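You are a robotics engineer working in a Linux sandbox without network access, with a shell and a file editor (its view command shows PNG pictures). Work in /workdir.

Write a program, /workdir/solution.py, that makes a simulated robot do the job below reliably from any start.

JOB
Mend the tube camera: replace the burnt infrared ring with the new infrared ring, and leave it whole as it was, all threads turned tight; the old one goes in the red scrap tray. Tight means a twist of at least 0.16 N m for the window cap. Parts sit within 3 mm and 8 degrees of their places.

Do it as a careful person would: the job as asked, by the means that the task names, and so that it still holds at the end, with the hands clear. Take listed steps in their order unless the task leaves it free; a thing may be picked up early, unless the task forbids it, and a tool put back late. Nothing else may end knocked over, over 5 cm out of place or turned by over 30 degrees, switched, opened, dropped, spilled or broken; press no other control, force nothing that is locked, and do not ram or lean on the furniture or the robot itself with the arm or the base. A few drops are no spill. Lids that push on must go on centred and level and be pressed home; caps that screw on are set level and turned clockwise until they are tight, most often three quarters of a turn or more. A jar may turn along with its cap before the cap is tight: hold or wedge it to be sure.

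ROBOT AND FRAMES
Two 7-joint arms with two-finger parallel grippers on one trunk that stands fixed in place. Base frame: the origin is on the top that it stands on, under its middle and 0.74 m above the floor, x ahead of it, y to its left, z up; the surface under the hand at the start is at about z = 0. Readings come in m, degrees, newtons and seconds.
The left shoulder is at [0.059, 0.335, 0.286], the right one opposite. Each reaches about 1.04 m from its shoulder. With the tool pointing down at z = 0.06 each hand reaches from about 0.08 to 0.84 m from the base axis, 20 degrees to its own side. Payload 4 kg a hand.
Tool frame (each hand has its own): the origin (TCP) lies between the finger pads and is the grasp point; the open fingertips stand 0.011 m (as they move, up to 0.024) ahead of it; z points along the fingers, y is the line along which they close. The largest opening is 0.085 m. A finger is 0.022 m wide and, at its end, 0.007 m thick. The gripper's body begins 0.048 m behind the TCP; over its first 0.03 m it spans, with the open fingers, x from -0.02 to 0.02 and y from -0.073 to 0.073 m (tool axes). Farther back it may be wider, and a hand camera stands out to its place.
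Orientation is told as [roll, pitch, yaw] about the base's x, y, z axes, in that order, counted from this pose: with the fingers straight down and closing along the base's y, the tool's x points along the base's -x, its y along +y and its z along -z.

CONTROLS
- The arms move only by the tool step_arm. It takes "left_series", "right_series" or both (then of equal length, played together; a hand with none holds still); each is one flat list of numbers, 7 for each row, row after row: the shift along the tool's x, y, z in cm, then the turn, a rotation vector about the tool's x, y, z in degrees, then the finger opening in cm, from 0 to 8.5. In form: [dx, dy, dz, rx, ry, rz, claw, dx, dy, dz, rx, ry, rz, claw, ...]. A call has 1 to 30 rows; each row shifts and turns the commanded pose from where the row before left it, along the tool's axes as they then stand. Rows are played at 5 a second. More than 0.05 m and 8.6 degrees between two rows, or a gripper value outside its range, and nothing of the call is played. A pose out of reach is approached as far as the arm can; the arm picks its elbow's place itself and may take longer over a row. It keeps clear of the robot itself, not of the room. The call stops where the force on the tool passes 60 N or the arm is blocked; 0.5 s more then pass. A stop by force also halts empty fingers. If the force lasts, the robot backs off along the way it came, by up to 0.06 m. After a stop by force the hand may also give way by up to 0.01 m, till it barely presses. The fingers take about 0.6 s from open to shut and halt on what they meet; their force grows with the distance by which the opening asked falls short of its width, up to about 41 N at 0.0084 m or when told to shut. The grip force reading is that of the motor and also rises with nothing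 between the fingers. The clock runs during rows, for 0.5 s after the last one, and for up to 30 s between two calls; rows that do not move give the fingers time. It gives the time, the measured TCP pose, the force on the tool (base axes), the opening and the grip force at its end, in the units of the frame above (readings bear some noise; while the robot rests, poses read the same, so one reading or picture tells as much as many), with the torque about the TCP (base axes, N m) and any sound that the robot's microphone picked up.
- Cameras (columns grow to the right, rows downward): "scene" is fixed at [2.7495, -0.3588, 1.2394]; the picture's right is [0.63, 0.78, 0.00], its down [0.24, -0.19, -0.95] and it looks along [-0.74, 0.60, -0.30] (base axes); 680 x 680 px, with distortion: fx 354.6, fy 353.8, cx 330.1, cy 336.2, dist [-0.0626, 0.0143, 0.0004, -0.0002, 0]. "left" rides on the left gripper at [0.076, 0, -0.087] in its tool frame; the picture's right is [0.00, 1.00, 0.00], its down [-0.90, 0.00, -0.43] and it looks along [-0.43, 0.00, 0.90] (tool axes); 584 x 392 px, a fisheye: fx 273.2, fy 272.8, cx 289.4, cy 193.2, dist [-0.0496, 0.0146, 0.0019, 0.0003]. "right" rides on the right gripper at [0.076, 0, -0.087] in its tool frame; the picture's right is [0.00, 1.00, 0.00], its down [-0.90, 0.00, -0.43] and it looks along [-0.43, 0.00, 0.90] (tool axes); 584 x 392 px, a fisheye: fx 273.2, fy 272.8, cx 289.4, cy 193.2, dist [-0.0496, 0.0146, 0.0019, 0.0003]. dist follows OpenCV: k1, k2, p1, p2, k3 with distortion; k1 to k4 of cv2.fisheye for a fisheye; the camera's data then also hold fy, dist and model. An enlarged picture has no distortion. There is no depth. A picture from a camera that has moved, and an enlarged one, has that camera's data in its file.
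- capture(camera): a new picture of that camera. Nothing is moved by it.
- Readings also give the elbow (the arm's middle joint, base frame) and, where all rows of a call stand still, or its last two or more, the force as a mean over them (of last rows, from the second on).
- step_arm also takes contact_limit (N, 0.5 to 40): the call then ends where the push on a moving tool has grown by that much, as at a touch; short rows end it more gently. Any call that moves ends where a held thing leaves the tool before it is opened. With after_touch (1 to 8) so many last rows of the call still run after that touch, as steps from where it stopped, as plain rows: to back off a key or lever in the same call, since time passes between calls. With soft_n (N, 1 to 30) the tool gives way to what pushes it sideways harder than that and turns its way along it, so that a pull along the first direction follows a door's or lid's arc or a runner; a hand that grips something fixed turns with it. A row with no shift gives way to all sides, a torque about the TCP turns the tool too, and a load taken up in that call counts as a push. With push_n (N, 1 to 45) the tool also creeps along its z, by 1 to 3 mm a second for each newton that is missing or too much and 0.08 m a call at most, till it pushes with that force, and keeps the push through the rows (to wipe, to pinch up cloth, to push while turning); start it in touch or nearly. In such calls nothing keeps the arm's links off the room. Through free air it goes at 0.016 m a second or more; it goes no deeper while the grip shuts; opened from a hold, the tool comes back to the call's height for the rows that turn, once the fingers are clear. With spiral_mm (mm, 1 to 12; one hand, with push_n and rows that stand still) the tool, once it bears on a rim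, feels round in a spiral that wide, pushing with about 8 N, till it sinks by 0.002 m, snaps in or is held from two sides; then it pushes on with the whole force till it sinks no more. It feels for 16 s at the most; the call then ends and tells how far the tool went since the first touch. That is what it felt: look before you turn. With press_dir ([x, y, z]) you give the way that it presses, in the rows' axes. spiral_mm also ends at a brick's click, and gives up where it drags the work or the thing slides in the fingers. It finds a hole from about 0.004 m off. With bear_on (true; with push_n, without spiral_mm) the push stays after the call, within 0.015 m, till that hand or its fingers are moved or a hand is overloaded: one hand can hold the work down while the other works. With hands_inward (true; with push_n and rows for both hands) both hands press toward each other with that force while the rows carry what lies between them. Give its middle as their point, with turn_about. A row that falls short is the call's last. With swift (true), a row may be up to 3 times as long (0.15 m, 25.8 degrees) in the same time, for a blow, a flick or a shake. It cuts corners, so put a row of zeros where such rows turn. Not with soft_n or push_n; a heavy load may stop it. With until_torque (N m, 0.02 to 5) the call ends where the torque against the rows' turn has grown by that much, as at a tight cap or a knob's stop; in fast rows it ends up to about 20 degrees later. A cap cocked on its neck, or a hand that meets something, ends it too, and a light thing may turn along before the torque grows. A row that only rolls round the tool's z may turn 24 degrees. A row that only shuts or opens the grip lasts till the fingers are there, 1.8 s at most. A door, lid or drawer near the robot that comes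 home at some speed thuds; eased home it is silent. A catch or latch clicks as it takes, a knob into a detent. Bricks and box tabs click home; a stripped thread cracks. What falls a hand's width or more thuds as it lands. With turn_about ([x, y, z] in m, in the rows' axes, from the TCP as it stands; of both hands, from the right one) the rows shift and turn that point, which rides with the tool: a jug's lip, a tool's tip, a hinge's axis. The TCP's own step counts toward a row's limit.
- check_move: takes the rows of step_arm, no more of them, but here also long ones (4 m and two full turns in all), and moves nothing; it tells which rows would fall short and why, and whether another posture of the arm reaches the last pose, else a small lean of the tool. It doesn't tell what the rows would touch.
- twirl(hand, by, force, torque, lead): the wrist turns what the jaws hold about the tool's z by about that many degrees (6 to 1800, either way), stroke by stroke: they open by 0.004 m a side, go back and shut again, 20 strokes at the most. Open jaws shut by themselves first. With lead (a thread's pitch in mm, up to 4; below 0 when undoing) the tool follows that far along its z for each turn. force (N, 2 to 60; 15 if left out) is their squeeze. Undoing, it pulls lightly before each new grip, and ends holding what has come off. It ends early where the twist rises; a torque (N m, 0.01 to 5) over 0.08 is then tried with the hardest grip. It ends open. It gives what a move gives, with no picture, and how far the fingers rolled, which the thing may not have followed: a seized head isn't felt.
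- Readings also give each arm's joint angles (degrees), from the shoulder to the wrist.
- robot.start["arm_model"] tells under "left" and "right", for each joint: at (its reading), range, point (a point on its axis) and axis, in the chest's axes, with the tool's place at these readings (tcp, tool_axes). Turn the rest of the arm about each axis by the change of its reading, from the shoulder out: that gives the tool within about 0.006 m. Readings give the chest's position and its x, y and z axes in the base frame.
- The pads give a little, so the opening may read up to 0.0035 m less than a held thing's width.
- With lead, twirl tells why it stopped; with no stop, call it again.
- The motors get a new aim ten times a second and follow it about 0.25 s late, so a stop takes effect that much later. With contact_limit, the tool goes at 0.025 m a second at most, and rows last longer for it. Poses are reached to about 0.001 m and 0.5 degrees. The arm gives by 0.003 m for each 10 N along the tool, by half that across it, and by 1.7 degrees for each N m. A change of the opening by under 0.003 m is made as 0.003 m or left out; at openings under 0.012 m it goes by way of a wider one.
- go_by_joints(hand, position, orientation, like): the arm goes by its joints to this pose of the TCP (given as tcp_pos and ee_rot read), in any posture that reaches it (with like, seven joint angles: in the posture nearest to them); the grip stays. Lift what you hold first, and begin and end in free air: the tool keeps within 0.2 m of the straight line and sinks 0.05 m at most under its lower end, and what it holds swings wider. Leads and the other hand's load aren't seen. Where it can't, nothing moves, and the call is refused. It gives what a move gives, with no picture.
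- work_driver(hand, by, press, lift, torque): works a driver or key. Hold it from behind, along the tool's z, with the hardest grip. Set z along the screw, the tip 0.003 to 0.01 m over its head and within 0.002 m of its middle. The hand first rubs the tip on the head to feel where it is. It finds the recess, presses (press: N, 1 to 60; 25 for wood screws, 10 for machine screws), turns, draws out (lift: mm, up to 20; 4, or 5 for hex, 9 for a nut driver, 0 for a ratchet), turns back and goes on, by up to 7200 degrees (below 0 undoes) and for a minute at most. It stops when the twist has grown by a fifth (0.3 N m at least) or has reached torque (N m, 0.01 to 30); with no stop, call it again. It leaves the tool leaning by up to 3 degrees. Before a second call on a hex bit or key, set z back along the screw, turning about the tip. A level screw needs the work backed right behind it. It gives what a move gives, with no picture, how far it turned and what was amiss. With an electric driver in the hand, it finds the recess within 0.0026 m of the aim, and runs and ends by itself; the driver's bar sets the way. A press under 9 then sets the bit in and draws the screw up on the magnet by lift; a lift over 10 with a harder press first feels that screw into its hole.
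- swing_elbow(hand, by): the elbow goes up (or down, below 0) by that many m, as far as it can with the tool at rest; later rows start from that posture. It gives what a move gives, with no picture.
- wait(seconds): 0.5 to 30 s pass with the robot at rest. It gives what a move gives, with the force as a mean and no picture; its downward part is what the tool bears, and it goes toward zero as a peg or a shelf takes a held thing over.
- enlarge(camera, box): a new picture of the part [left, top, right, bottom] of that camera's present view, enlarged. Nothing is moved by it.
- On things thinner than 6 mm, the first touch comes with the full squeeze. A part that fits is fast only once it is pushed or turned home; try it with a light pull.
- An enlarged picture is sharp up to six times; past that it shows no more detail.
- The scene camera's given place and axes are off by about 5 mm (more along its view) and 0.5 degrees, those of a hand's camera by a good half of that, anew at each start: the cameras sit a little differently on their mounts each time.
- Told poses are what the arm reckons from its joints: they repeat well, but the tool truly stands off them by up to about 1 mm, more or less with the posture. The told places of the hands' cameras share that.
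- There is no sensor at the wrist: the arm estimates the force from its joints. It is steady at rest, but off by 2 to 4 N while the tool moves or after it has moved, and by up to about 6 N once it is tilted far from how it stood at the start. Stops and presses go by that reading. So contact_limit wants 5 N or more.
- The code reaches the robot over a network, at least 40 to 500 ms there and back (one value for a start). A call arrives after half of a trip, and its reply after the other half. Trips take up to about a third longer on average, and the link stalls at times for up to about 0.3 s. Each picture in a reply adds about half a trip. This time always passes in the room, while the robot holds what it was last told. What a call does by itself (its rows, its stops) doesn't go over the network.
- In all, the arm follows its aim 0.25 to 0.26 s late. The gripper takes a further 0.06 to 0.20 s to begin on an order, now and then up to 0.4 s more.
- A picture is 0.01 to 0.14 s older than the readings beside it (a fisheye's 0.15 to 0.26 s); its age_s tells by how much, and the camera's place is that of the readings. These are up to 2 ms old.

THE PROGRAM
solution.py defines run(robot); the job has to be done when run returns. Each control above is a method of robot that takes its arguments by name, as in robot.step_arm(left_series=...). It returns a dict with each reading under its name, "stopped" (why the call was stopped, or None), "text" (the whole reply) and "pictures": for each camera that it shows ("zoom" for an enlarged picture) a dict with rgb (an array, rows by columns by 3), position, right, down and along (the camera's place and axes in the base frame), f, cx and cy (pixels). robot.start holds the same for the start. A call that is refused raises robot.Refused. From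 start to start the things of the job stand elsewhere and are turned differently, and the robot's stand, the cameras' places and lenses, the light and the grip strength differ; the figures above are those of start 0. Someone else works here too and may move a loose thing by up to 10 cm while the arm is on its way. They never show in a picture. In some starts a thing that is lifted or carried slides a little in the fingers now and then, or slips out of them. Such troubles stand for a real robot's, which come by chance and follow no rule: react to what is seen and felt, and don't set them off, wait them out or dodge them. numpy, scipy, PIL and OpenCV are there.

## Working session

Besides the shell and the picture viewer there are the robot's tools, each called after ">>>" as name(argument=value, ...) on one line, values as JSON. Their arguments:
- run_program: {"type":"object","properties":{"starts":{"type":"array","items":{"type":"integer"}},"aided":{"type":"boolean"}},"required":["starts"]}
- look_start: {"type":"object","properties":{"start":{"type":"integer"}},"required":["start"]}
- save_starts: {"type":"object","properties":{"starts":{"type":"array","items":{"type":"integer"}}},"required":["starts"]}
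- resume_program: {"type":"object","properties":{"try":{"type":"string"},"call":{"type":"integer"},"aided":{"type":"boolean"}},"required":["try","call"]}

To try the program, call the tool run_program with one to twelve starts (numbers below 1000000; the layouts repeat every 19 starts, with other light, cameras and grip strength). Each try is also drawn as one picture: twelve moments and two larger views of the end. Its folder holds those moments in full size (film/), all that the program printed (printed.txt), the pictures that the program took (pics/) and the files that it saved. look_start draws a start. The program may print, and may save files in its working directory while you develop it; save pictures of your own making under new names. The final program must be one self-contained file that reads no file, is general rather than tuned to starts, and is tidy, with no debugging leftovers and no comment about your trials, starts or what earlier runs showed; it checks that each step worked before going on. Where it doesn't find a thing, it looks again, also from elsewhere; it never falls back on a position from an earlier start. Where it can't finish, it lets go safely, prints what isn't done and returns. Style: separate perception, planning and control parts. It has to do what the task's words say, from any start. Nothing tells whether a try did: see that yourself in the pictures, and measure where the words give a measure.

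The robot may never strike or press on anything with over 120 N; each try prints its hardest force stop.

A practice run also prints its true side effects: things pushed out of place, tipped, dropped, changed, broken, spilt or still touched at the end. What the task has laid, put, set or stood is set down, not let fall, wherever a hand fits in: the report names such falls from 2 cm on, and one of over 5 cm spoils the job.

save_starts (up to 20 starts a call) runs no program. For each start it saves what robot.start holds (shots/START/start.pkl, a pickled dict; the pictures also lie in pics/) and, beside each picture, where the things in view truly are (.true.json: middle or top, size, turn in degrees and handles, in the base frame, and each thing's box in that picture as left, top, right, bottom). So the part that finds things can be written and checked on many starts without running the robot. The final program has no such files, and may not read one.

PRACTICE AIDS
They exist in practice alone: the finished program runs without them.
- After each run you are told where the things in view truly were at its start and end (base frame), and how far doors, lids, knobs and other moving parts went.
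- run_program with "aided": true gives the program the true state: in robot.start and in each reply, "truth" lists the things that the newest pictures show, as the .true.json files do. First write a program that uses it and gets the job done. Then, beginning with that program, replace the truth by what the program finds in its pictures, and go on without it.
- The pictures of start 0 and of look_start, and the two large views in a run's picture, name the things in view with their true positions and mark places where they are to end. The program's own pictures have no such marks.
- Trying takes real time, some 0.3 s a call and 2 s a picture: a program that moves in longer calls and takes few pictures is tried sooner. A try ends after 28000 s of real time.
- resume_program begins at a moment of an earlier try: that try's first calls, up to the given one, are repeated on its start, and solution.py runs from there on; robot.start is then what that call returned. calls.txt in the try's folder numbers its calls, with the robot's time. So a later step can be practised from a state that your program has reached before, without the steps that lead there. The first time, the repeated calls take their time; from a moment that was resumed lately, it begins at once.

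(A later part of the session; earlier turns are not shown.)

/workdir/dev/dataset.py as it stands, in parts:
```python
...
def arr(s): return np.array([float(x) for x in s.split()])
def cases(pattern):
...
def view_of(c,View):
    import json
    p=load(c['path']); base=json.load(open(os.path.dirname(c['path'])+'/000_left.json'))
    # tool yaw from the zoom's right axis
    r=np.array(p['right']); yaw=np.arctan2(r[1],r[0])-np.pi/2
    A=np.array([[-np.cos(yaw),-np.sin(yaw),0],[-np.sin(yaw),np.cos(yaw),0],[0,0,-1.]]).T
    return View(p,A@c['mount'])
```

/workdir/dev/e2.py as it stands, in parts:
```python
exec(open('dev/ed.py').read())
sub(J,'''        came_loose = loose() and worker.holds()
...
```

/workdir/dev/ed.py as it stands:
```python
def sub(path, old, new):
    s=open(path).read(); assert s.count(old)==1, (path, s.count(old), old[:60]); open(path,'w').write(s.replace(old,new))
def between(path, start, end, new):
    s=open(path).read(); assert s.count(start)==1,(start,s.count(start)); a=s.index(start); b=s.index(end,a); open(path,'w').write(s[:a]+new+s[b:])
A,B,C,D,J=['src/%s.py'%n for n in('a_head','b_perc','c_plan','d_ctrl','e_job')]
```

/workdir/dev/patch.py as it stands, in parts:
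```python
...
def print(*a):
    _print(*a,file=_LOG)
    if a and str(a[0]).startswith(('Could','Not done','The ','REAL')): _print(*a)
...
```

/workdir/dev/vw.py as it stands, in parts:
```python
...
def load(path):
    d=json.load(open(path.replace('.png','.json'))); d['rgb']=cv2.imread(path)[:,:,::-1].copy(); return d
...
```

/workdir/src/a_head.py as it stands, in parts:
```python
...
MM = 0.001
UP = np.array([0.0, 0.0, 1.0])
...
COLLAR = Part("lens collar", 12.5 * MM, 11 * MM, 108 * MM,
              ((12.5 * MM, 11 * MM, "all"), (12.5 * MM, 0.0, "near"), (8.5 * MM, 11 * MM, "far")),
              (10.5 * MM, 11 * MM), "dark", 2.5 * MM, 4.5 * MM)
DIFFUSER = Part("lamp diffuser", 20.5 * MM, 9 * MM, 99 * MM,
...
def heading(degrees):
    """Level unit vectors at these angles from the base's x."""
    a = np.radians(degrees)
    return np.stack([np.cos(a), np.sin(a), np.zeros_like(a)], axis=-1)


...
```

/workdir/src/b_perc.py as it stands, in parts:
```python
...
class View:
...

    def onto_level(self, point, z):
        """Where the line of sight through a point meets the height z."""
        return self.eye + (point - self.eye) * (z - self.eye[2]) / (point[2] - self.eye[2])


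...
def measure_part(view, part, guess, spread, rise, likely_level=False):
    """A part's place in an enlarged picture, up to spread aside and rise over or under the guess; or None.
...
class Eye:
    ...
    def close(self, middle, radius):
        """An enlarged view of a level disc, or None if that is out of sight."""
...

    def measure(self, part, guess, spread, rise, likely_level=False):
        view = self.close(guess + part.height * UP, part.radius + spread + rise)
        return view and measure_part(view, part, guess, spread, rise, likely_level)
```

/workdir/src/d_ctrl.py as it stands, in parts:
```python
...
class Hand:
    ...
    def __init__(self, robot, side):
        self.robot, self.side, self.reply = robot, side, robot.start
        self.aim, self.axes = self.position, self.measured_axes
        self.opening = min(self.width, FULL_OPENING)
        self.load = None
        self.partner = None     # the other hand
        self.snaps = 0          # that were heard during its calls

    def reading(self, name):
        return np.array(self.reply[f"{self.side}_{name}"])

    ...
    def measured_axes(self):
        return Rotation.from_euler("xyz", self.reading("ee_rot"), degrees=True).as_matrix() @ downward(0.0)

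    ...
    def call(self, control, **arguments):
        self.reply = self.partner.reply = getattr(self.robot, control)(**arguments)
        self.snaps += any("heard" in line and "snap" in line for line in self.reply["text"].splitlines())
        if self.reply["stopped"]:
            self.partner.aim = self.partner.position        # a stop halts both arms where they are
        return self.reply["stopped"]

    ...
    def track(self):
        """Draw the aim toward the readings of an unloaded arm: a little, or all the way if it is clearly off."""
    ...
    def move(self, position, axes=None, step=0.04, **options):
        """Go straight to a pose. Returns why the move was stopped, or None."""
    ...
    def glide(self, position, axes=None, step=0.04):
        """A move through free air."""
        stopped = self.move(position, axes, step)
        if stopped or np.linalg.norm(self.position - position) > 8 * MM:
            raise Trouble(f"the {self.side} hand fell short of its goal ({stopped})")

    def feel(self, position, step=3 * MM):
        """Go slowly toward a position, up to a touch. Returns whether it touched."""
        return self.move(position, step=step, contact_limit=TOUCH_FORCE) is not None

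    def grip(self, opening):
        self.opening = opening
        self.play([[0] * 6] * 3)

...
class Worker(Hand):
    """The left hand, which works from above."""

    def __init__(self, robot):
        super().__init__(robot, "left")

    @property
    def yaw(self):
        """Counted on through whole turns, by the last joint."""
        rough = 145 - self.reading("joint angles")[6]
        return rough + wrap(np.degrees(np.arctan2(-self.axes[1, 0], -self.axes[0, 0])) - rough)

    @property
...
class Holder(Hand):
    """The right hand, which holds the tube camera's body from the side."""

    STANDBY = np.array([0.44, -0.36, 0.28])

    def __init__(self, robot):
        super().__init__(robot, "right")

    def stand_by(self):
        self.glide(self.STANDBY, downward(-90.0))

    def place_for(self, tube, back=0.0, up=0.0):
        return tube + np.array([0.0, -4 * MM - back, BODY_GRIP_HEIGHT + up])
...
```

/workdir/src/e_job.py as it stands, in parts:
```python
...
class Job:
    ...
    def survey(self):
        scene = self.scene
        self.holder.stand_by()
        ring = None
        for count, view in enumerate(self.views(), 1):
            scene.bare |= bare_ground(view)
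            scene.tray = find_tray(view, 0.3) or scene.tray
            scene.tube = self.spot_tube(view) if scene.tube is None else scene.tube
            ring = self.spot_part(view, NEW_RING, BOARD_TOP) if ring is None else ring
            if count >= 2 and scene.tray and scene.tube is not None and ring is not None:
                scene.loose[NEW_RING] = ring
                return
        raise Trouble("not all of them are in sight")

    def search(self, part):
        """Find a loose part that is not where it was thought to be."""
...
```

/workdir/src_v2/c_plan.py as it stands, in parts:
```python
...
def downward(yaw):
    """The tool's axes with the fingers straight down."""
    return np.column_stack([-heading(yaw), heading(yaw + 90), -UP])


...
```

View /workdir/pics/m1.png

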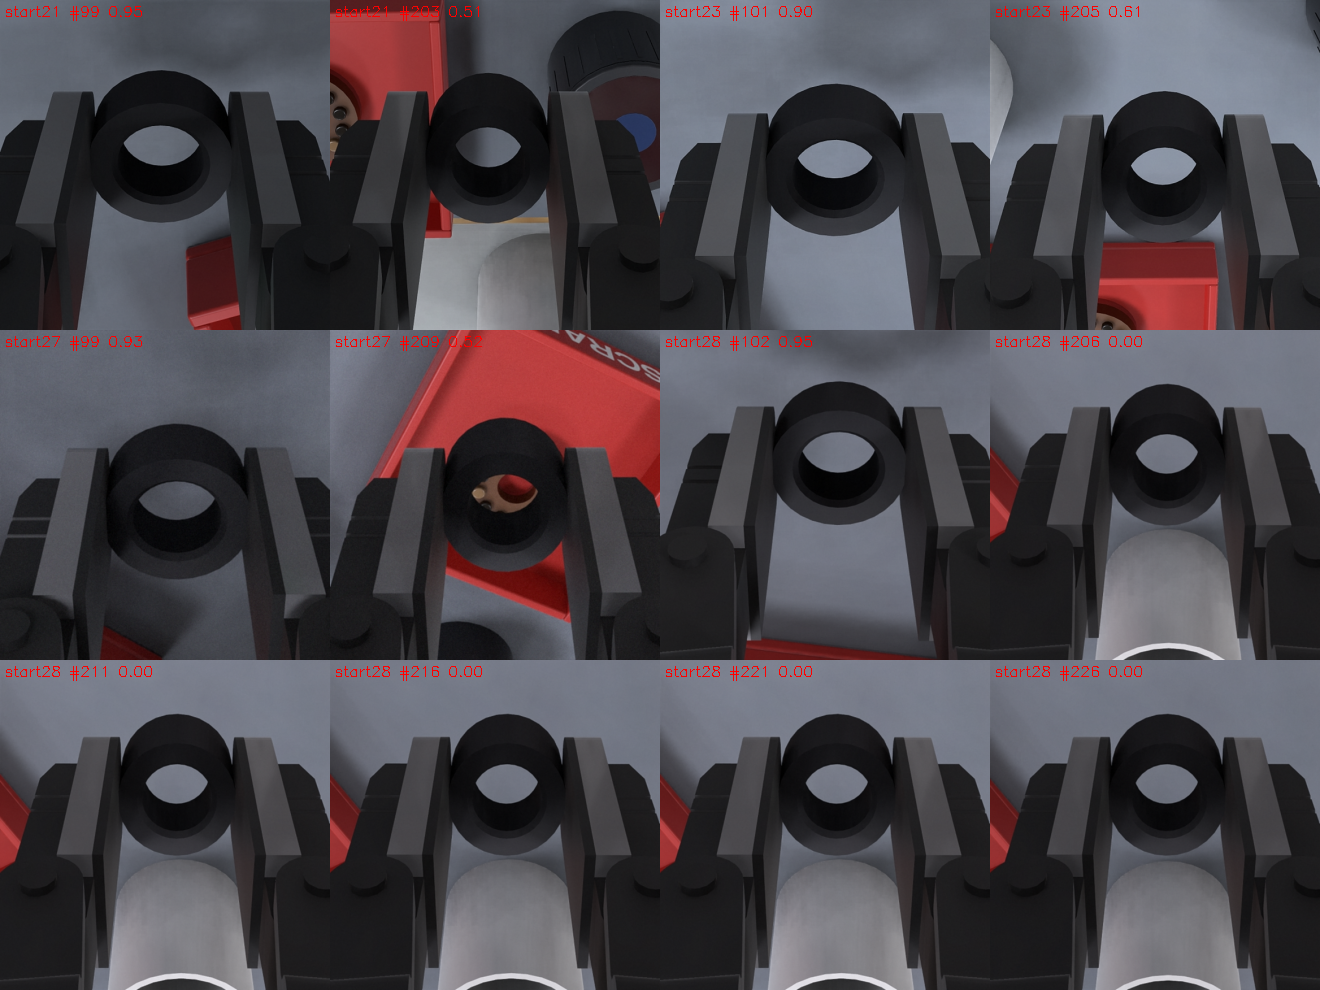

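```bash
cd /workdir && grep -h "#1 T" runs/020_*/log.txt runs/016_*/log.txt | cut -c1-130; head -c 600 runs/020_start36/calls.txt; python3 - <<'EOF'
import pickle,glob,numpy as np
for f in sorted(glob.glob('/workdir/shots/*/start.pkl'),key=lambda f:int(f.split('/')[-2])):
    s=pickle.load(open(f,'rb'))
    print(f.split('/')[-2],np.round(s['left_tcp_pos'],2),s['left_joint angles'],np.round(s['right_tcp_pos'],2),s['right_joint angles'])
print([ (j['range']) for j in s['arm_model']['right']['joints']] if 'joints' in s['arm_model']['right'] else s['arm_model']['right']['range'], s['arm_model']['left']['range'])
EOF
```

```text
   #1 T3 t3 r step n12  p[ 0.4398 -0.3603  0.2799] r[ -0.2   0.2 -90. ] F[-1.3 -0.4  0. ] Tz0.00 w85.2 g0.0 j7 95  
   #1 T3 t3 r step n12  p[ 0.4399 -0.3602  0.2797] r[  0.    0.1 -90.1] F[-0.8  2.  -0.2] Tz0.05 w85.1 g0.0 j7 78  
   #1 T3 t3 r step n12  p[ 0.4401 -0.3607  0.2808] r[ -0.1   0.  -90.1] F[-0.7 -0.1  0.3] Tz-0.14 w85.1 g0.0 j7 75  
   #1 T3 t3 r step n12  p[ 0.4403 -0.3603  0.2797] r[ -0.1   0.2 -90. ] F[ 1.9  0.3 -1.7] Tz0.07 w85.3 g0.0 j7 79  
   #1 T3 t3 r step n12  p[ 0.4395 -0.3602  0.2797] r[ -0.1  -0.1 -90.1] F[-0.1  1.4 -0.4] Tz0.07 w85.2 g0.1 j7 86  
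   #1 T3 t3 r step n12  p[ 0.4404 -0.3608  0.2798] r[ -0.1   0.2 -90.4] F[ 0.1  0.7 -1.1] Tz0.25 w85.2 g0.1 j7 89  
   #1 T3 t3 r step n12  p[ 0.4403 -0.3594  0.2803] r[  0.   -0.1 -90.1] F[ 0.4 -0.9  0.3] Tz-0.03 w85.1 g0.1 j7 75  
   #1 T3 t3 r step n12  p[ 0.4403 -0.3599  0.2802] r[ -0.1  -0.1 -89.9] F[ 0.6  0.7 -0.8] Tz0.15 w85.2 g0.1 j7 88  
   #1 T3 t3 r step n12  p[ 0.4396 -0.36    0.2797] r[ -0.4   0.2 -90. ] F[-0.8 -2.7 -0.2] Tz0.23 w85.1 g0.1 j7 75  
   #1 T3 t3 r step n12  p[ 0.4401 -0.3605  0.2794] r[  0.    0.1 -90.1] F[-0.2 -0.9  0.1] Tz0.00 w85.1 g0.1 j7 91  
   #1 T3 t3 r step n12  p[ 0.4399 -0.3599  0.2796] r[  0.   0. -90.] F[ 0.  -0.9 -0.7] Tz-0.15 w85.2 g0.1 j7 78  
   #1 T3 t3 r step n12  p[ 0.4601 -0.3744  0.2869] r[ -0.1   0.  -68.2] F[-1.7 -1.2  0.3] Tz0.10 w85.2 g0.0 j7 -175  
   #1 T3 t3 r step n12  p[ 0.44   -0.3603  0.2789] r[ -0.2  -0.1 -90.3] F[1.7 0.8 0.4] Tz0.11 w85.3 g0.1 j7 95  
   #1 T3 t3 r step n12  p[ 0.4405 -0.3602  0.2795] r[ -0.2   0.2 -90.4] F[-0.8  1.6  0. ] Tz0.19 w85.3 g0.1 j7 84  
   #1 T3 t3 r step n12  p[ 0.4401 -0.3601  0.2801] r[ -0.2   0.1 -89.8] F[-0.2  2.4 -0.1] Tz0.16 w85.1 g0.1 j7 88  
   #1 T3 t3 r step n12  p[ 0.4398 -0.3599  0.28  ] r[  0.    0.2 -90.2] F[-1.3  1.1  1.2] Tz-0.24 w85.1 g0.1 j7 88  
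   #1 T3 t3 r step n12  p[ 0.44   -0.3598  0.2797] r[ -0.3   0.1 -90. ] F[-0.7 -2.   0.7] Tz0.02 w85.3 g0.0 j7 76  
   #1 T3 t3 r step n12  p[ 0.44   -0.3605  0.28  ] r[ -0.3   0.2 -90.1] F[0.1 0.1 0.9] Tz0.33 w85.2 g0.0 j7 88  
   #1 T3 t3 r step n12  p[ 0.4405 -0.36    0.2798] r[ -0.2   0.  -89.9] F[-1.   0.3  1.5] Tz0.06 w85.1 g0.1 j7 74  
   #1 T3 t3 r step n12  p[ 0.4402 -0.3602  0.2805] r[ -0.4   0.1 -90.1] F[-0.3  0.9  0.1] Tz-0.16 w85.3 g0.0 j7 76  
   #1 T3 t3 r step n12  p[ 0.44   -0.3601  0.2791] r[ -0.2   0.1 -90.3] F[ 0.5  0.5 -0.1] Tz0.09 w85.3 g0.0 j7 88  
   #1 T3 t3 r step n12  p[ 0.4399 -0.3602  0.28  ] r[ -0.3   0.  -90.2] F[-0.3  1.6  1.2] Tz0.20 w85.1 g0.1 j7 100  
   #1 T3 t3 r step n12  p[ 0.4401 -0.3601  0.2796] r[  0.    0.2 -90.3] F[-2.1  0.8  1.2] Tz0.08 w85.3 g0.1 j7 86  
   #1 T3 t3 r step n12  p[ 0.4397 -0.3599  0.2808] r[ -0.1   0.1 -90.1] F[ 0.8  0.6 -0.1] Tz0.02 w85.3 g0.1 j7 87  
1 2.6 s step_arm
2 3.8 s step_arm
3 4.5 s step_arm
0 [0.4  0.22 0.31] [-6.5, 9.5, -28.4, 95.9, 4.7, 75.7, 157.2] [ 0.45 -0.08  0.3 ] [18.7, 23.7, -21.1, 79.0, 8.6, 78.7, 140.0]
1 [0.36 0.11 0.38] [16.5, 9.3, -24.0, 83.9, 3.8, 87.7, 139.8] [ 0.42 -0.2   0.36] [-26.1, 18.2, -63.5, 85.5, 16.2, 86.2, 142.7]
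2 [0.34 0.16 0.36] [11.7, 2.8, -20.4, 93.4, 1.0, 83.9, 147.9] [ 0.42 -0.19  0.33] [-23.6, 18.6, -60.3, 89.1, 16.3, 81.6, 142.2]
3 [0.42 0.19 0.34] [-4.7, 12.4, -32.0, 89.3, 6.6, 80.1, 152.1] [ 0.42 -0.2   0.35] [-25.8, 18.1, -62.8, 86.3, 16.1, 85.2, 142.8]
4 [0.42 0.18 0.37] [-8.6, 15.5, -42.5, 80.9, 10.4, 87.6, 146.7] [ 0.43 -0.17  0.37] [-9.9, 16.5, -45.5, 80.3, 11.6, 87.9, 145.1]
5 [0.44 0.14 0.3 ] [2.2, 20.0, -34.1, 87.8, 11.4, 75.8, 142.4] [ 0.43 -0.18  0.33] [-13.1, 17.9, -48.8, 87.5, 13.6, 80.7, 143.4]
6 [0.51 0.37 0.28] [21.0, 22.7, 38.3, 86.7, -14.3, 75.6, -161.2] [ 0.37 -0.07  0.38] [39.1, 12.2, -0.8, 78.6, 0.2, 89.3, 140.2]
7 [0.36 0.11 0.38] [19.1, 9.1, -20.7, 83.8, 3.1, 87.6, 140.3] [ 0.42 -0.19  0.37] [-21.4, 17.4, -58.4, 82.9, 14.8, 87.8, 143.6]
8 [0.42 0.19 0.3 ] [-0.3, 14.1, -27.8, 94.3, 6.8, 73.4, 151.3] [ 0.42 -0.18  0.36] [-15.3, 18.0, -53.2, 82.3, 14.4, 86.8, 142.7]
9 [0.42 0.18 0.36] [-20.7, 19.3, -60.2, 83.5, 16.6, 86.7, 141.1] [ 0.42 -0.19  0.39] [-15.0, 14.6, -48.0, 80.2, 10.8, 89.9, 147.8]
10 [0.37 0.09 0.39] [34.7, 10.3, -4.5, 79.4, 0.8, 90.2, 141.1] [ 0.42 -0.19  0.33] [-15.6, 16.2, -49.0, 88.6, 12.3, 80.8, 145.8]
11 [0.44 0.13 0.31] [8.5, 19.6, -27.6, 84.2, 9.3, 78.4, 143.7] [ 0.48 -0.26  0.33] [-34.2, 34.8, -78.3, 82.2, 34.0, 89.7, 138.0]
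12 [0.36 0.1  0.39] [17.9, 9.7, -23.1, 82.0, 3.8, 89.1, 139.6] [ 0.42 -0.19  0.33] [-15.4, 16.2, -48.7, 88.8, 12.2, 80.5, 145.8]
13 [0.42 0.18 0.31] [-21.0, 22.7, -62.5, 90.3, 20.3, 79.4, 136.7] [ 0.42 -0.19  0.35] [-17.5, 14.8, -49.8, 86.0, 11.3, 84.3, 147.4]
14 [0.45 0.11 0.31] [13.2, 20.9, -24.1, 81.5, 8.6, 79.4, 142.6] [ 0.46 -0.3   0.33] [-44.6, 32.4, -82.3, 87.2, 32.1, 88.1, 142.6]
15 [0.42 0.2  0.3 ] [-7.6, 13.6, -35.3, 94.5, 8.1, 74.4, 151.0] [ 0.5  -0.22  0.29] [-22.5, 32.9, -61.9, 83.5, 29.1, 80.7, 139.8]
16 [0.36 0.1  0.35] [17.1, 10.7, -24.7, 87.4, 4.6, 82.9, 138.1] [ 0.42 -0.19  0.38] [-17.1, 14.4, -49.6, 82.1, 10.9, 88.3, 148.1]
17 [0.54 0.07 0.31] [13.7, 36.1, -30.2, 59.5, 17.2, 88.2, 140.5] [ 0.37 -0.28  0.33] [114.5, -29.7, 72.4, 103.6, 28.3, 86.5, 133.5]
18 [0.44 0.13 0.33] [4.1, 19.2, -32.8, 81.9, 10.4, 82.0, 143.0] [ 0.41 -0.22  0.36] [-38.3, 26.5, -86.2, 87.4, 26.5, 90.6, 132.8]
[[-175.0, 175.0], [-126.0, 126.0], [-175.0, 175.0], [2.0, 145.0], [-175.0, 175.0], [-117.0, 117.0], [-175.0, 175.0]] [[-175.0, 175.0], [-126.0, 126.0], [-175.0, 175.0], [2.0, 145.0], [-175.0, 175.0], [-117.0, 117.0], [-175.0, 175.0]]
```

```bash
cd /workdir && grep -A22 "#225 MEAS" runs/020_start30/log.txt | cut -c1-185; grep -B3 -A8 "RAISED Slipped the lamp" runs/020_*/log.txt | cut -c1-200 | head -24
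```

```text
  #225 MEAS lens collar guess [ 0.4779 -0.0013  0.1425] -> [ 0.4766 -0.0018  0.1437] lean [0. 0.] sup 0.52 lamp 0.0 true [ 0.478 -0.001  0.143] yaw 0.0 tilt 0 ERR [-1.4 -0.8  0.7] ARGS 
   #226 T1701 t450 l step n2  p[ 0.4784 -0.0607  0.1674] r[ 0.  -0.3 90. ] F[1.3 0.5 0.7] Tz0.11 w21.6 g4.6 j7 37  
   #227 T1712 t452 l step n10 {'contact_limit': 6.0} p[ 0.4789 -0.0613  0.1497] r[-0.1 -0.2 89.9] F[1.8 1.2 1.1] Tz0.02 w21.6 g5.1 j7 37 STOP stopped in row 9 
   #228 T1717 t453 l step n2  p[ 0.4791 -0.0608  0.1586] r[-0.1 -0.1 89.9] F[1.2 1.1 0.1] Tz-0.07 w21.6 g4.4 j7 37  
   #229 T1721 t454 l step n1  p[ 0.4801 -0.0605  0.1585] r[-0.1 -0.2 89.9] F[0.5 0.5 0.3] Tz-0.08 w21.6 g5.0 j7 37  
   #230 T1731 t456 l step n7 {'contact_limit': 6.0} p[ 0.4797 -0.0603  0.1479] r[-0.1 -0.2 89.9] F[ 1.8 -0.3  1. ] Tz0.08 w21.6 g4.9 j7 37 STOP stopped in row 6 
   #231 T1737 t457 l step n2  p[ 0.4794 -0.0613  0.1584] r[-0.2 -0.1 89.9] F[ 0.7  0.9 -0.3] Tz0.13 w21.6 g4.8 j7 37  
   #232 T1741 t458 l step n1  p[ 0.4783 -0.0607  0.1581] r[-0.1 -0.1 89.9] F[ 1.3  1.  -0.1] Tz0.07 w21.6 g4.8 j7 37  
   #233 T1751 t460 l step n7 {'contact_limit': 6.0} p[ 0.4779 -0.0611  0.1455] r[-0.1 -0.2 89.9] F[ 0.5 -0.1  0.1] Tz0.14 w24.4 g16.9 j7 37 STOP stopped in row 7 
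   #234 T1757 t461 l step n2  p[ 0.4793 -0.0607  0.1591] r[-0.1 -0.1 89.9] F[0.6 1.3 1.4] Tz0.12 w24.8 g23.9 j7 37  
   #235 T1761 t462 l step n1  p[ 0.4798 -0.0592  0.1585] r[ 0.  -0.1 89.9] F[1.2 1.  0.4] Tz0.10 w24.8 g24.2 j7 38  
   #236 T1770 t464 l step n7 {'contact_limit': 6.0} p[ 0.4797 -0.0595  0.1467] r[ 0.  -0.2 89.9] F[ 2.3 -0.4 -0.4] Tz0.19 w24.8 g24.0 j7 37 STOP stopped in row 7 
   #237 T1775 t465 l step n2  p[ 0.4788 -0.0606  0.1585] r[-0.1 -0.1 89.9] F[-0.1  0.3  1. ] Tz0.00 w24.8 g24.4 j7 37  
   #238 T1779 t466 l step n1  p[ 0.4794 -0.0612  0.1581] r[ 0.  -0.2 89.9] F[ 0.8 -0.5  0.7] Tz0.05 w24.8 g24.2 j7 37  
   #239 T1789 t468 l step n7 {'contact_limit': 6.0} p[ 0.4791 -0.0615  0.1459] r[ 0.  -0.2 89.9] F[0.2 0.3 1.6] Tz0.21 w24.8 g24.2 j7 37 STOP stopped in row 7 
   #240 T1794 t469 l step n2  p[ 0.479  -0.0605  0.1589] r[-0.1 -0.1 89.9] F[ 1.4  1.4 -0.1] Tz0.14 w24.8 g24.1 j7 37  
< slide_on False
< fit False
> fit lens collar
> slide_on lens collar
   #241 T1798 t470 l step n1  p[ 0.4794 -0.0605  0.1686] r[-0.1 -0.1 89.9] F[ 1.8 -0.5 -0.6] Tz0.04 w24.8 g24.4 j7 38  
   #242 T1803 t471 l step n2  p[ 0.4785 -0.0013  0.1688] r[-0.1  0.  89.9] F[2.5 0.8 1.7] Tz0.13 w24.8 g24.3 j7 41  
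  #244 MEAS lens guess [ 0.4779 -0.0613  0.1253] -> [ 0.478  -0.0629  0.1253] lean [0. 0.] sup 1.00 lamp 0.0 true [ 0.478 -0.063  0.125] yaw 101.0 tilt 0 ERR [0.  0.1 0.3] ARGS 0.008 0 
runs/020_start35/log.txt-> fit lamp diffuser
runs/020_start35/log.txt-> slide_on lamp diffuser
runs/020_start35/log.txt-   #181 T1289 t392 l step n3  p[ 0.6017 -0.0366  0.1669] r[  0.1  -0.2 179.7] F[0.8 0.9 0.1] Tz0.13 w40.8 g0.6 j7 -33  
runs/020_start35/log.txt:< slide_on RAISED Slipped the lamp diffuser slipped out of the fingers
runs/020_start35/log.txt:< fit RAISED Slipped the lamp diffuser slipped out of the fingers
runs/020_start35/log.txt-> find_slipped lamp diffuser
runs/020_start35/log.txt-   #182 T1298 t395 l step n12  p[ 0.4824 -0.068   0.1694] r[-0.3 -0.3 90. ] F[ 0.3  1.3 -0.1] Tz0.11 w57.2 g0.0 j7 38  ['heard: thud']
runs/020_start35/log.txt-  #184 MEAS lamp diffuser guess [ 0.4821 -0.0675  0.1114] -> NONE true [ 0.598 -0.038  0.009] yaw -145.0 tilt 0 ARGS 0.008 0.008 False
runs/020_start35/log.txt-> search lamp diffuser
runs/020_start35/log.txt-   #185 T1313 t399 l step n12  p[0.4694 0.0492 0.2998] r[ 0.1 -0.3  0.1] F[-0.7 -0.9 -1.4] Tz0.10 w85.2 g0.1 j7 128  
runs/020_start35/log.txt-  #187 capture
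runs/020_start35/log.txt-> spot_part lamp diffuser 0.0045000000000000005
runs/020_start35/log.txt-  #189 MEAS lamp diffuser guess [ 0.602  -0.041   0.0045] -> [ 0.5994 -0.0389  0.0106] lean [0. 0.] sup 1.00 lamp 5.2 true [ 0.598 -0.038  0.009] yaw -145.0 tilt 0 ERR [ 1.4 -
```

>>> save_starts(starts=[36,55,74,93,25,44,63,82,33,52,30,49,37,56,38,57,34,53,39,40])

```text
shots/36: start.pkl, pics/000_scene.true.json, pics/000_right.true.json, pics/000_left.true.json
shots/55: start.pkl, pics/000_scene.true.json, pics/000_right.true.json, pics/000_left.true.json
shots/74: start.pkl, pics/000_scene.true.json, pics/000_right.true.json, pics/000_left.true.json
shots/93: start.pkl, pics/000_scene.true.json, pics/000_right.true.json, pics/000_left.true.json
shots/25: start.pkl, pics/000_scene.true.json, pics/000_right.true.json, pics/000_left.true.json
shots/44: start.pkl, pics/000_scene.true.json, pics/000_right.true.json, pics/000_left.true.json
shots/63: start.pkl, pics/000_scene.true.json, pics/000_right.true.json, pics/000_left.true.json
shots/82: start.pkl, pics/000_scene.true.json, pics/000_right.true.json, pics/000_left.true.json
shots/33: start.pkl, pics/000_scene.true.json, pics/000_right.true.json, pics/000_left.true.json
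shots/52: start.pkl, pics/000_scene.true.json, pics/000_right.true.json, pics/000_left.true.json
shots/30: start.pkl, pics/000_scene.true.json, pics/000_right.true.json, pics/000_left.true.json
shots/49: start.pkl, pics/000_scene.true.json, pics/000_right.true.json, pics/000_left.true.json
shots/37: start.pkl, pics/000_scene.true.json, pics/000_right.true.json, pics/000_left.true.json
shots/56: start.pkl, pics/000_scene.true.json, pics/000_right.true.json, pics/000_left.true.json
shots/38: start.pkl, pics/000_scene.true.json, pics/000_right.true.json, pics/000_left.true.json
shots/57: start.pkl, pics/000_scene.true.json, pics/000_right.true.json, pics/000_left.true.json
shots/34: start.pkl, pics/000_scene.true.json, pics/000_right.true.json, pics/000_left.true.json
shots/53: start.pkl, pics/000_scene.true.json, pics/000_right.true.json, pics/000_left.true.json
shots/39: start.pkl, pics/000_scene.true.json, pics/000_right.true.json, pics/000_left.true.json
shots/40: start.pkl, pics/000_scene.true.json, pics/000_right.true.json, pics/000_left.true.json
```

```bash
cd /workdir && python3 - <<'EOF'
import pickle,glob,numpy as np,json
np.set_printoptions(suppress=True)
for n in [17,36,55,74,93,6,25,44,63,82,33,52,30,49,37,56,38,57,34,53,39,40]:
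    s=pickle.load(open(f'/workdir/shots/{n}/start.pkl','rb'))
    T={}
    for f in glob.glob(f'/workdir/shots/{n}/pics/*.true.json'):
        for t in json.load(open(f))['things']:
            if 'centre' in t: T[t['name']]=t
    print(n,n%19,np.round(s['left_tcp_pos'],2),np.round(s['left_joint angles']).astype(int),np.round(s['right_tcp_pos'],2),np.round(s['right_joint angles']).astype(int),T['tube camera']['centre'][:2],T['new infrared ring']['centre'][:2])
EOF
```

```text
17 17 [0.54 0.07 0.31] [ 14  36 -30  60  17  88 140] [ 0.37 -0.28  0.33] [114 -30  72 104  28  86 134] [0.455, -0.157] [0.639, 0.078]
36 17 [0.54 0.03 0.31] [ 24  39 -18  52  11  90 142] [ 0.53 -0.42  0.31] [  23   30   57   78  -25   85 -147] [0.455, -0.157] [0.639, 0.078]
55 17 [0.46 0.04 0.39] [ 32  26  -7  59   3  95 142] [ 0.41 -0.35  0.3 ] [115 -41  77 102  40  90 137] [0.455, -0.157] [0.639, 0.078]
74 17 [0.54 0.05 0.28] [ 20  38 -22  60  13  84 141] [ 0.46 -0.44  0.28] [  22   21   53   92  -17   75 -146] [0.455, -0.157] [0.639, 0.078]
93 17 [0.46 0.04 0.37] [ 31  26 -10  62   4  92 141] [ 0.47 -0.41  0.36] [  30   20   62   82  -18   89 -150] [0.455, -0.156] [0.639, 0.078]
6 6 [0.51 0.37 0.28] [  21   23   38   87  -14   76 -161] [ 0.37 -0.07  0.38] [ 39  12  -1  79   0  89 140] [0.463, 0.05] [0.563, 0.079]
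25 6 [0.39 0.24 0.33] [-15   7 -34  95   4  79 160] [ 0.36 -0.11  0.36] [ 16   9 -24  88   4  84 140] [0.463, 0.05] [0.563, 0.079]
44 6 [0.48 0.25 0.33] [-23  24 -51  80  18  84 152] [ 0.36 -0.11  0.38] [ 21   9 -18  83   3  88 140] [0.463, 0.05] [0.563, 0.079]
63 6 [0.33 0.18 0.39] [ 24  -1  -4  93   0  88 152] [ 0.45 -0.07  0.35] [ 22  23 -18  70   7  88 141] [0.463, 0.05] [0.563, 0.079]
82 6 [0.38 0.25 0.38] [  3   3 -10  90   1  87 166] [ 0.45 -0.08  0.29] [ 15  25 -27  82  11  76 138] [0.463, 0.05] [0.563, 0.079]
33 14 [0.44 0.13 0.29] [  6  20 -29  88  10  75 144] [ 0.38 -0.27  0.39] [118 -26  73  92  25  96 136] [0.605, -0.136] [0.623, -0.034]
52 14 [0.44 0.12 0.29] [  6  22 -33  86  12  75 140] [ 0.36 -0.29  0.34] [112 -32  67 103  29  91 132] [0.605, -0.136] [0.623, -0.034]
30 11 [0.44 0.13 0.3 ] [  3  21 -35  85  12  77 141] [ 0.43 -0.16  0.35] [ -8  18 -45  84  12  84 143] [0.478, -0.058] [0.612, 0.116]
49 11 [0.43 0.16 0.36] [  4  15 -27  82   7  85 149] [ 0.35 -0.14  0.38] [ 12   5 -22  88   2  88 145] [0.478, -0.058] [0.612, 0.116]
37 18 [0.42 0.19 0.33] [-26  21 -66  89  19  83 139] [ 0.42 -0.18  0.31] [-19  20 -56  91  17  78 140] [0.541, -0.046] [0.646, 0.083]
56 18 [0.42 0.19 0.35] [ -2  12 -28  87   6  82 153] [ 0.49 -0.24  0.29] [-26  31 -63  86  28  80 142] [0.541, -0.046] [0.646, 0.083]
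38 0 [0.52 0.36 0.29] [  30   26   53   84  -21   80 -157] [ 0.37 -0.06  0.39] [ 42  14   1  76   0  90 139] [0.441, 0.063] [0.613, 0.021]
57 0 [0.38 0.25 0.37] [121 -26  77  93  26  92 136] [ 0.45 -0.11  0.31] [  8  22 -32  82  11  79 140] [0.441, 0.063] [0.613, 0.021]
34 15 [0.43 0.16 0.36] [ -8  18 -46  81  13  86 143] [ 0.44 -0.15  0.32] [ -3  19 -40  86  13  80 142] [0.456, -0.052] [0.448, 0.094]
53 15 [0.43 0.16 0.3 ] [-11  20 -48  90  15  77 141] [ 0.44 -0.15  0.31] [ -4  20 -42  87  14  78 141] [0.456, -0.052] [0.448, 0.094]
39 1 [0.43 0.15 0.35] [-15  23 -60  81  20  87 136] [ 0.39 -0.24  0.38] [-46  22 -87  88  22  91 139] [0.506, -0.079] [0.404, -0.021]
40 2 [0.41 0.2  0.38] [-31  24 -79  81  24  93 135] [ 0.41 -0.2   0.34] [-32  22 -72  89  21  84 138] [0.468, -0.016] [0.651, 0.057]
```

```bash
cd /workdir && cat > dev/e3.py <<'EOF'
exec(open('dev/ed.py').read())
# soft collar
sub(A,'"dark", 2.5 * MM, 4.5 * MM)','"dark", 2.5 * MM, 4 * MM)')
sub(B,'''    def onto_level(self''','''    def unsquash(self, direction, share):
        """Have a thing that is squeezed to a share of its width along a direction show in its own shape."""
        self.axes = self.axes @ (np.eye(3) + (share - 1) * np.outer(direction, direction))

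    def onto_level(self''')
sub(B,'''    def measure(self, part, guess, spread, rise, likely_level=False):
        view = self.close(guess + part.height * UP, part.radius + spread + rise)
        return view and measure_part(view, part, guess, spread, rise, likely_level)
''','''    def measure(self, part, guess, spread, rise, likely_level=False):
        view = self.close(guess + part.height * UP, part.radius + spread + rise)
        if view and part is self.hand.load:
            view.unsquash(self.hand.measured_axes[:, 1], min((self.hand.width + 0.7 * MM) / (2 * part.radius), 1.0))
        return view and measure_part(view, part, guess, spread, rise, likely_level)
''')
# moves
sub(D,'''        stopped = self.move(position, axes, step)
        if stopped or np.linalg.norm(self.position - position) > 8 * MM:
''','''        stopped = self.move(position, axes, step)
        if not stopped and np.linalg.norm(self.position - position) > 3 * MM:
            stopped = self.move(position, axes, step)
        if stopped or np.linalg.norm(self.position - position) > 8 * MM:
''')
sub(D,'''    def feel(self''','''    def get_ready(self):
        """Go to the waiting place, in the arm's usual posture whichever posture it starts from."""
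        position, yaw, posture = self.READY
        try:
            self.call("go_by_joints", hand=self.side, position=position, orientation=[0, 0, yaw], like=posture)
            self.aim, self.axes = self.position, self.measured_axes
        except self.robot.Refused:
            self.glide(np.array(position), downward(yaw))

    def feel(self''')
sub(D,'''        self.load = None
        self.grip(opening)
''','''        self.load = None
        self.grip(opening)
        self.track()
''')
sub(D,'''    """The left hand, which works from above."""
''','''    """The left hand, which works from above."""

    READY = ([0.47, 0.05, 0.30], 0.0, [25, 28, -12, 72, 5, 80, 140])
''')
sub(D,'    STANDBY = np.array([0.44, -0.36, 0.28])\n','    READY = ([0.44, -0.36, 0.28], -90.0, [-15, 12, -10, 97, 2, 70, 85])\n')
sub(D,'''    def stand_by(self):
        self.glide(self.STANDBY, downward(-90.0))

''','')
sub(J,'        self.holder.stand_by()\n','        self.holder.get_ready()\n        self.worker.get_ready()\n')
EOF
python3 dev/e3.py && cat > dev/x1.py <<'EOF'
def run(robot):
    j=Job(robot)
    for h in (j.holder,j.worker):
        a=h.reading('joint angles'); t=h.reply['time']; h.get_ready(); _print(h.side,a.round(),'->',h.reading('joint angles').round(),h.position,h.reading('ee_rot'),'%.1fs'%(h.reply['time']-t),h.reply['stopped'])
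EOF
./build.sh patch x1
cat > dev/t7.py <<'EOF'
exec(open('src/a_head.py').read()+open('src/b_perc.py').read()); exec(open('dev/dataset.py').read())
for c in cases('runs/020_*'):
    if c['name']!='lens collar' or not c['args'][2]: continue
    L=open('runs/'+c['run']+'/log.txt').read().split('\n'); i=[k for k,l in enumerate(L) if l.startswith('  #%d MEAS'%c['n'])][0]
    l=[l for l in L[:i] if ' l step' in l][-1]; w=float(re.search(r' w([\d.]+) g',l).group(1)); yaw=arr(re.search(r' r\[(.*?)\]',l).group(1))[2]
    v=view_of(c,View); v.unsquash(heading(yaw+90),min((w+.7)/25,1))
    f=measure_part(v,COLLAR,c['guess'],6*MM,9*MM,True)
    print(c['run'][4:],c['n'],w,None if f is None else (np.round((f.foot-c['true'])*1000,1),np.round(np.degrees(f.axis[:2]),1),round(f.support,2)))
EOF
python3 dev/t7.py
```

```text
1362 solution.py
start21 99 24.8 (array([ 0.5,  0.3, -0.4]), array([0., 0.]), np.float64(0.95))
start21 203 22.1 (array([ 0.9,  1.3, -1.5]), array([0., 0.]), np.float64(0.87))
start23 101 24.4 (array([ 0.1, -0.5,  0.2]), array([0., 0.]), np.float64(0.9))
start23 205 21.6 (array([ 0.4,  0.9, -0.3]), array([0., 0.]), np.float64(0.82))
start27 99 24.4 (array([-0.1,  0.8,  0.2]), array([0., 0.]), np.float64(0.92))
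start27 209 21.2 (array([-0. , -0.4,  0.7]), array([0., 0.]), np.float64(0.84))
start28 102 24.8 (array([-0.2, -0.4, -0.1]), array([0., 0.]), np.float64(0.95))
start28 206 21.6 (array([-0.2,  0.5, -0.1]), array([0., 0.]), np.float64(0.94))
start28 211 21.6 (array([-0.3,  0.5, -0.3]), array([0., 0.]), np.float64(0.94))
start28 216 21.6 (array([-0.3,  0.4, -0.3]), array([0., 0.]), np.float64(0.93))
start28 221 21.6 (array([-0.3,  0.4, -0.2]), array([0., 0.]), np.float64(0.94))
start28 226 21.6 (array([-0.2,  0.4, -0.1]), array([0., 0.]), np.float64(0.93))
start28 230 21.6 (array([-0.1,  0.5, -0.7]), array([0., 0.]), np.float64(0.96))
start30 104 24.4 (array([ 0.6,  0.9, -0.4]), array([0., 0.]), np.float64(0.82))
start30 215 21.6 (array([-0.1,  0.2, -0.6]), array([0., 0.]), np.float64(0.87))
start30 220 21.6 (array([-0.1,  0.2, -0.5]), array([0., 0.]), np.float64(0.86))
start30 225 21.6 (array([-0.1,  0.2, -0.5]), array([0., 0.]), np.float64(0.87))
start30 246 24.8 (array([ 0.3, -0.6,  1.5]), array([0.1, 5.1]), np.float64(0.83))
start31 116 24.8 (array([0.9, 0.4, 0.5]), array([0., 0.]), np.float64(0.88))
start31 227 21.7 (array([-0.4,  0.8,  0.2]), array([0., 0.]), np.float64(0.88))
start32 102 24.8 (array([ 0.1,  0.4, -0.5]), array([0., 0.]), np.float64(0.88))
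start32 224 22.0 (array([-0.5,  1.3, -1.2]), array([0., 0.]), np.float64(0.89))
start33 113 24.3 (array([-0.9,  0.3,  0.3]), array([0., 0.]), np.float64(0.87))
start33 244 21.1 (array([-0.4, -0.1,  0.8]), array([0., 0.]), np.float64(0.88))
start33 249 21.1 (array([-0.3, -0.7,  0.7]), array([0., 0.]), np.float64(0.89))
start33 270 24.0 (array([-0.9,  0.3,  1.8]), array([-0.7,  3.7]), np.float64(0.86))
start34 102 24.5 (array([ 0.8, -0.4,  0.2]), array([0., 0.]), np.float64(0.9))
start34 206 22.0 (array([-0. , -0.2,  0.8]), array([0., 0.]), np.float64(0.86))
start35 104 24.0 (array([-0.1, -0. ,  0.2]), array([0., 0.]), np.float64(0.83))
start35 227 20.8 (array([-0.5,  0.4, -0.5]), array([0., 0.]), np.float64(0.86))
start35 232 20.8 (array([-0.3,  0.6, -0.5]), array([0., 0.]), np.float64(0.88))
```

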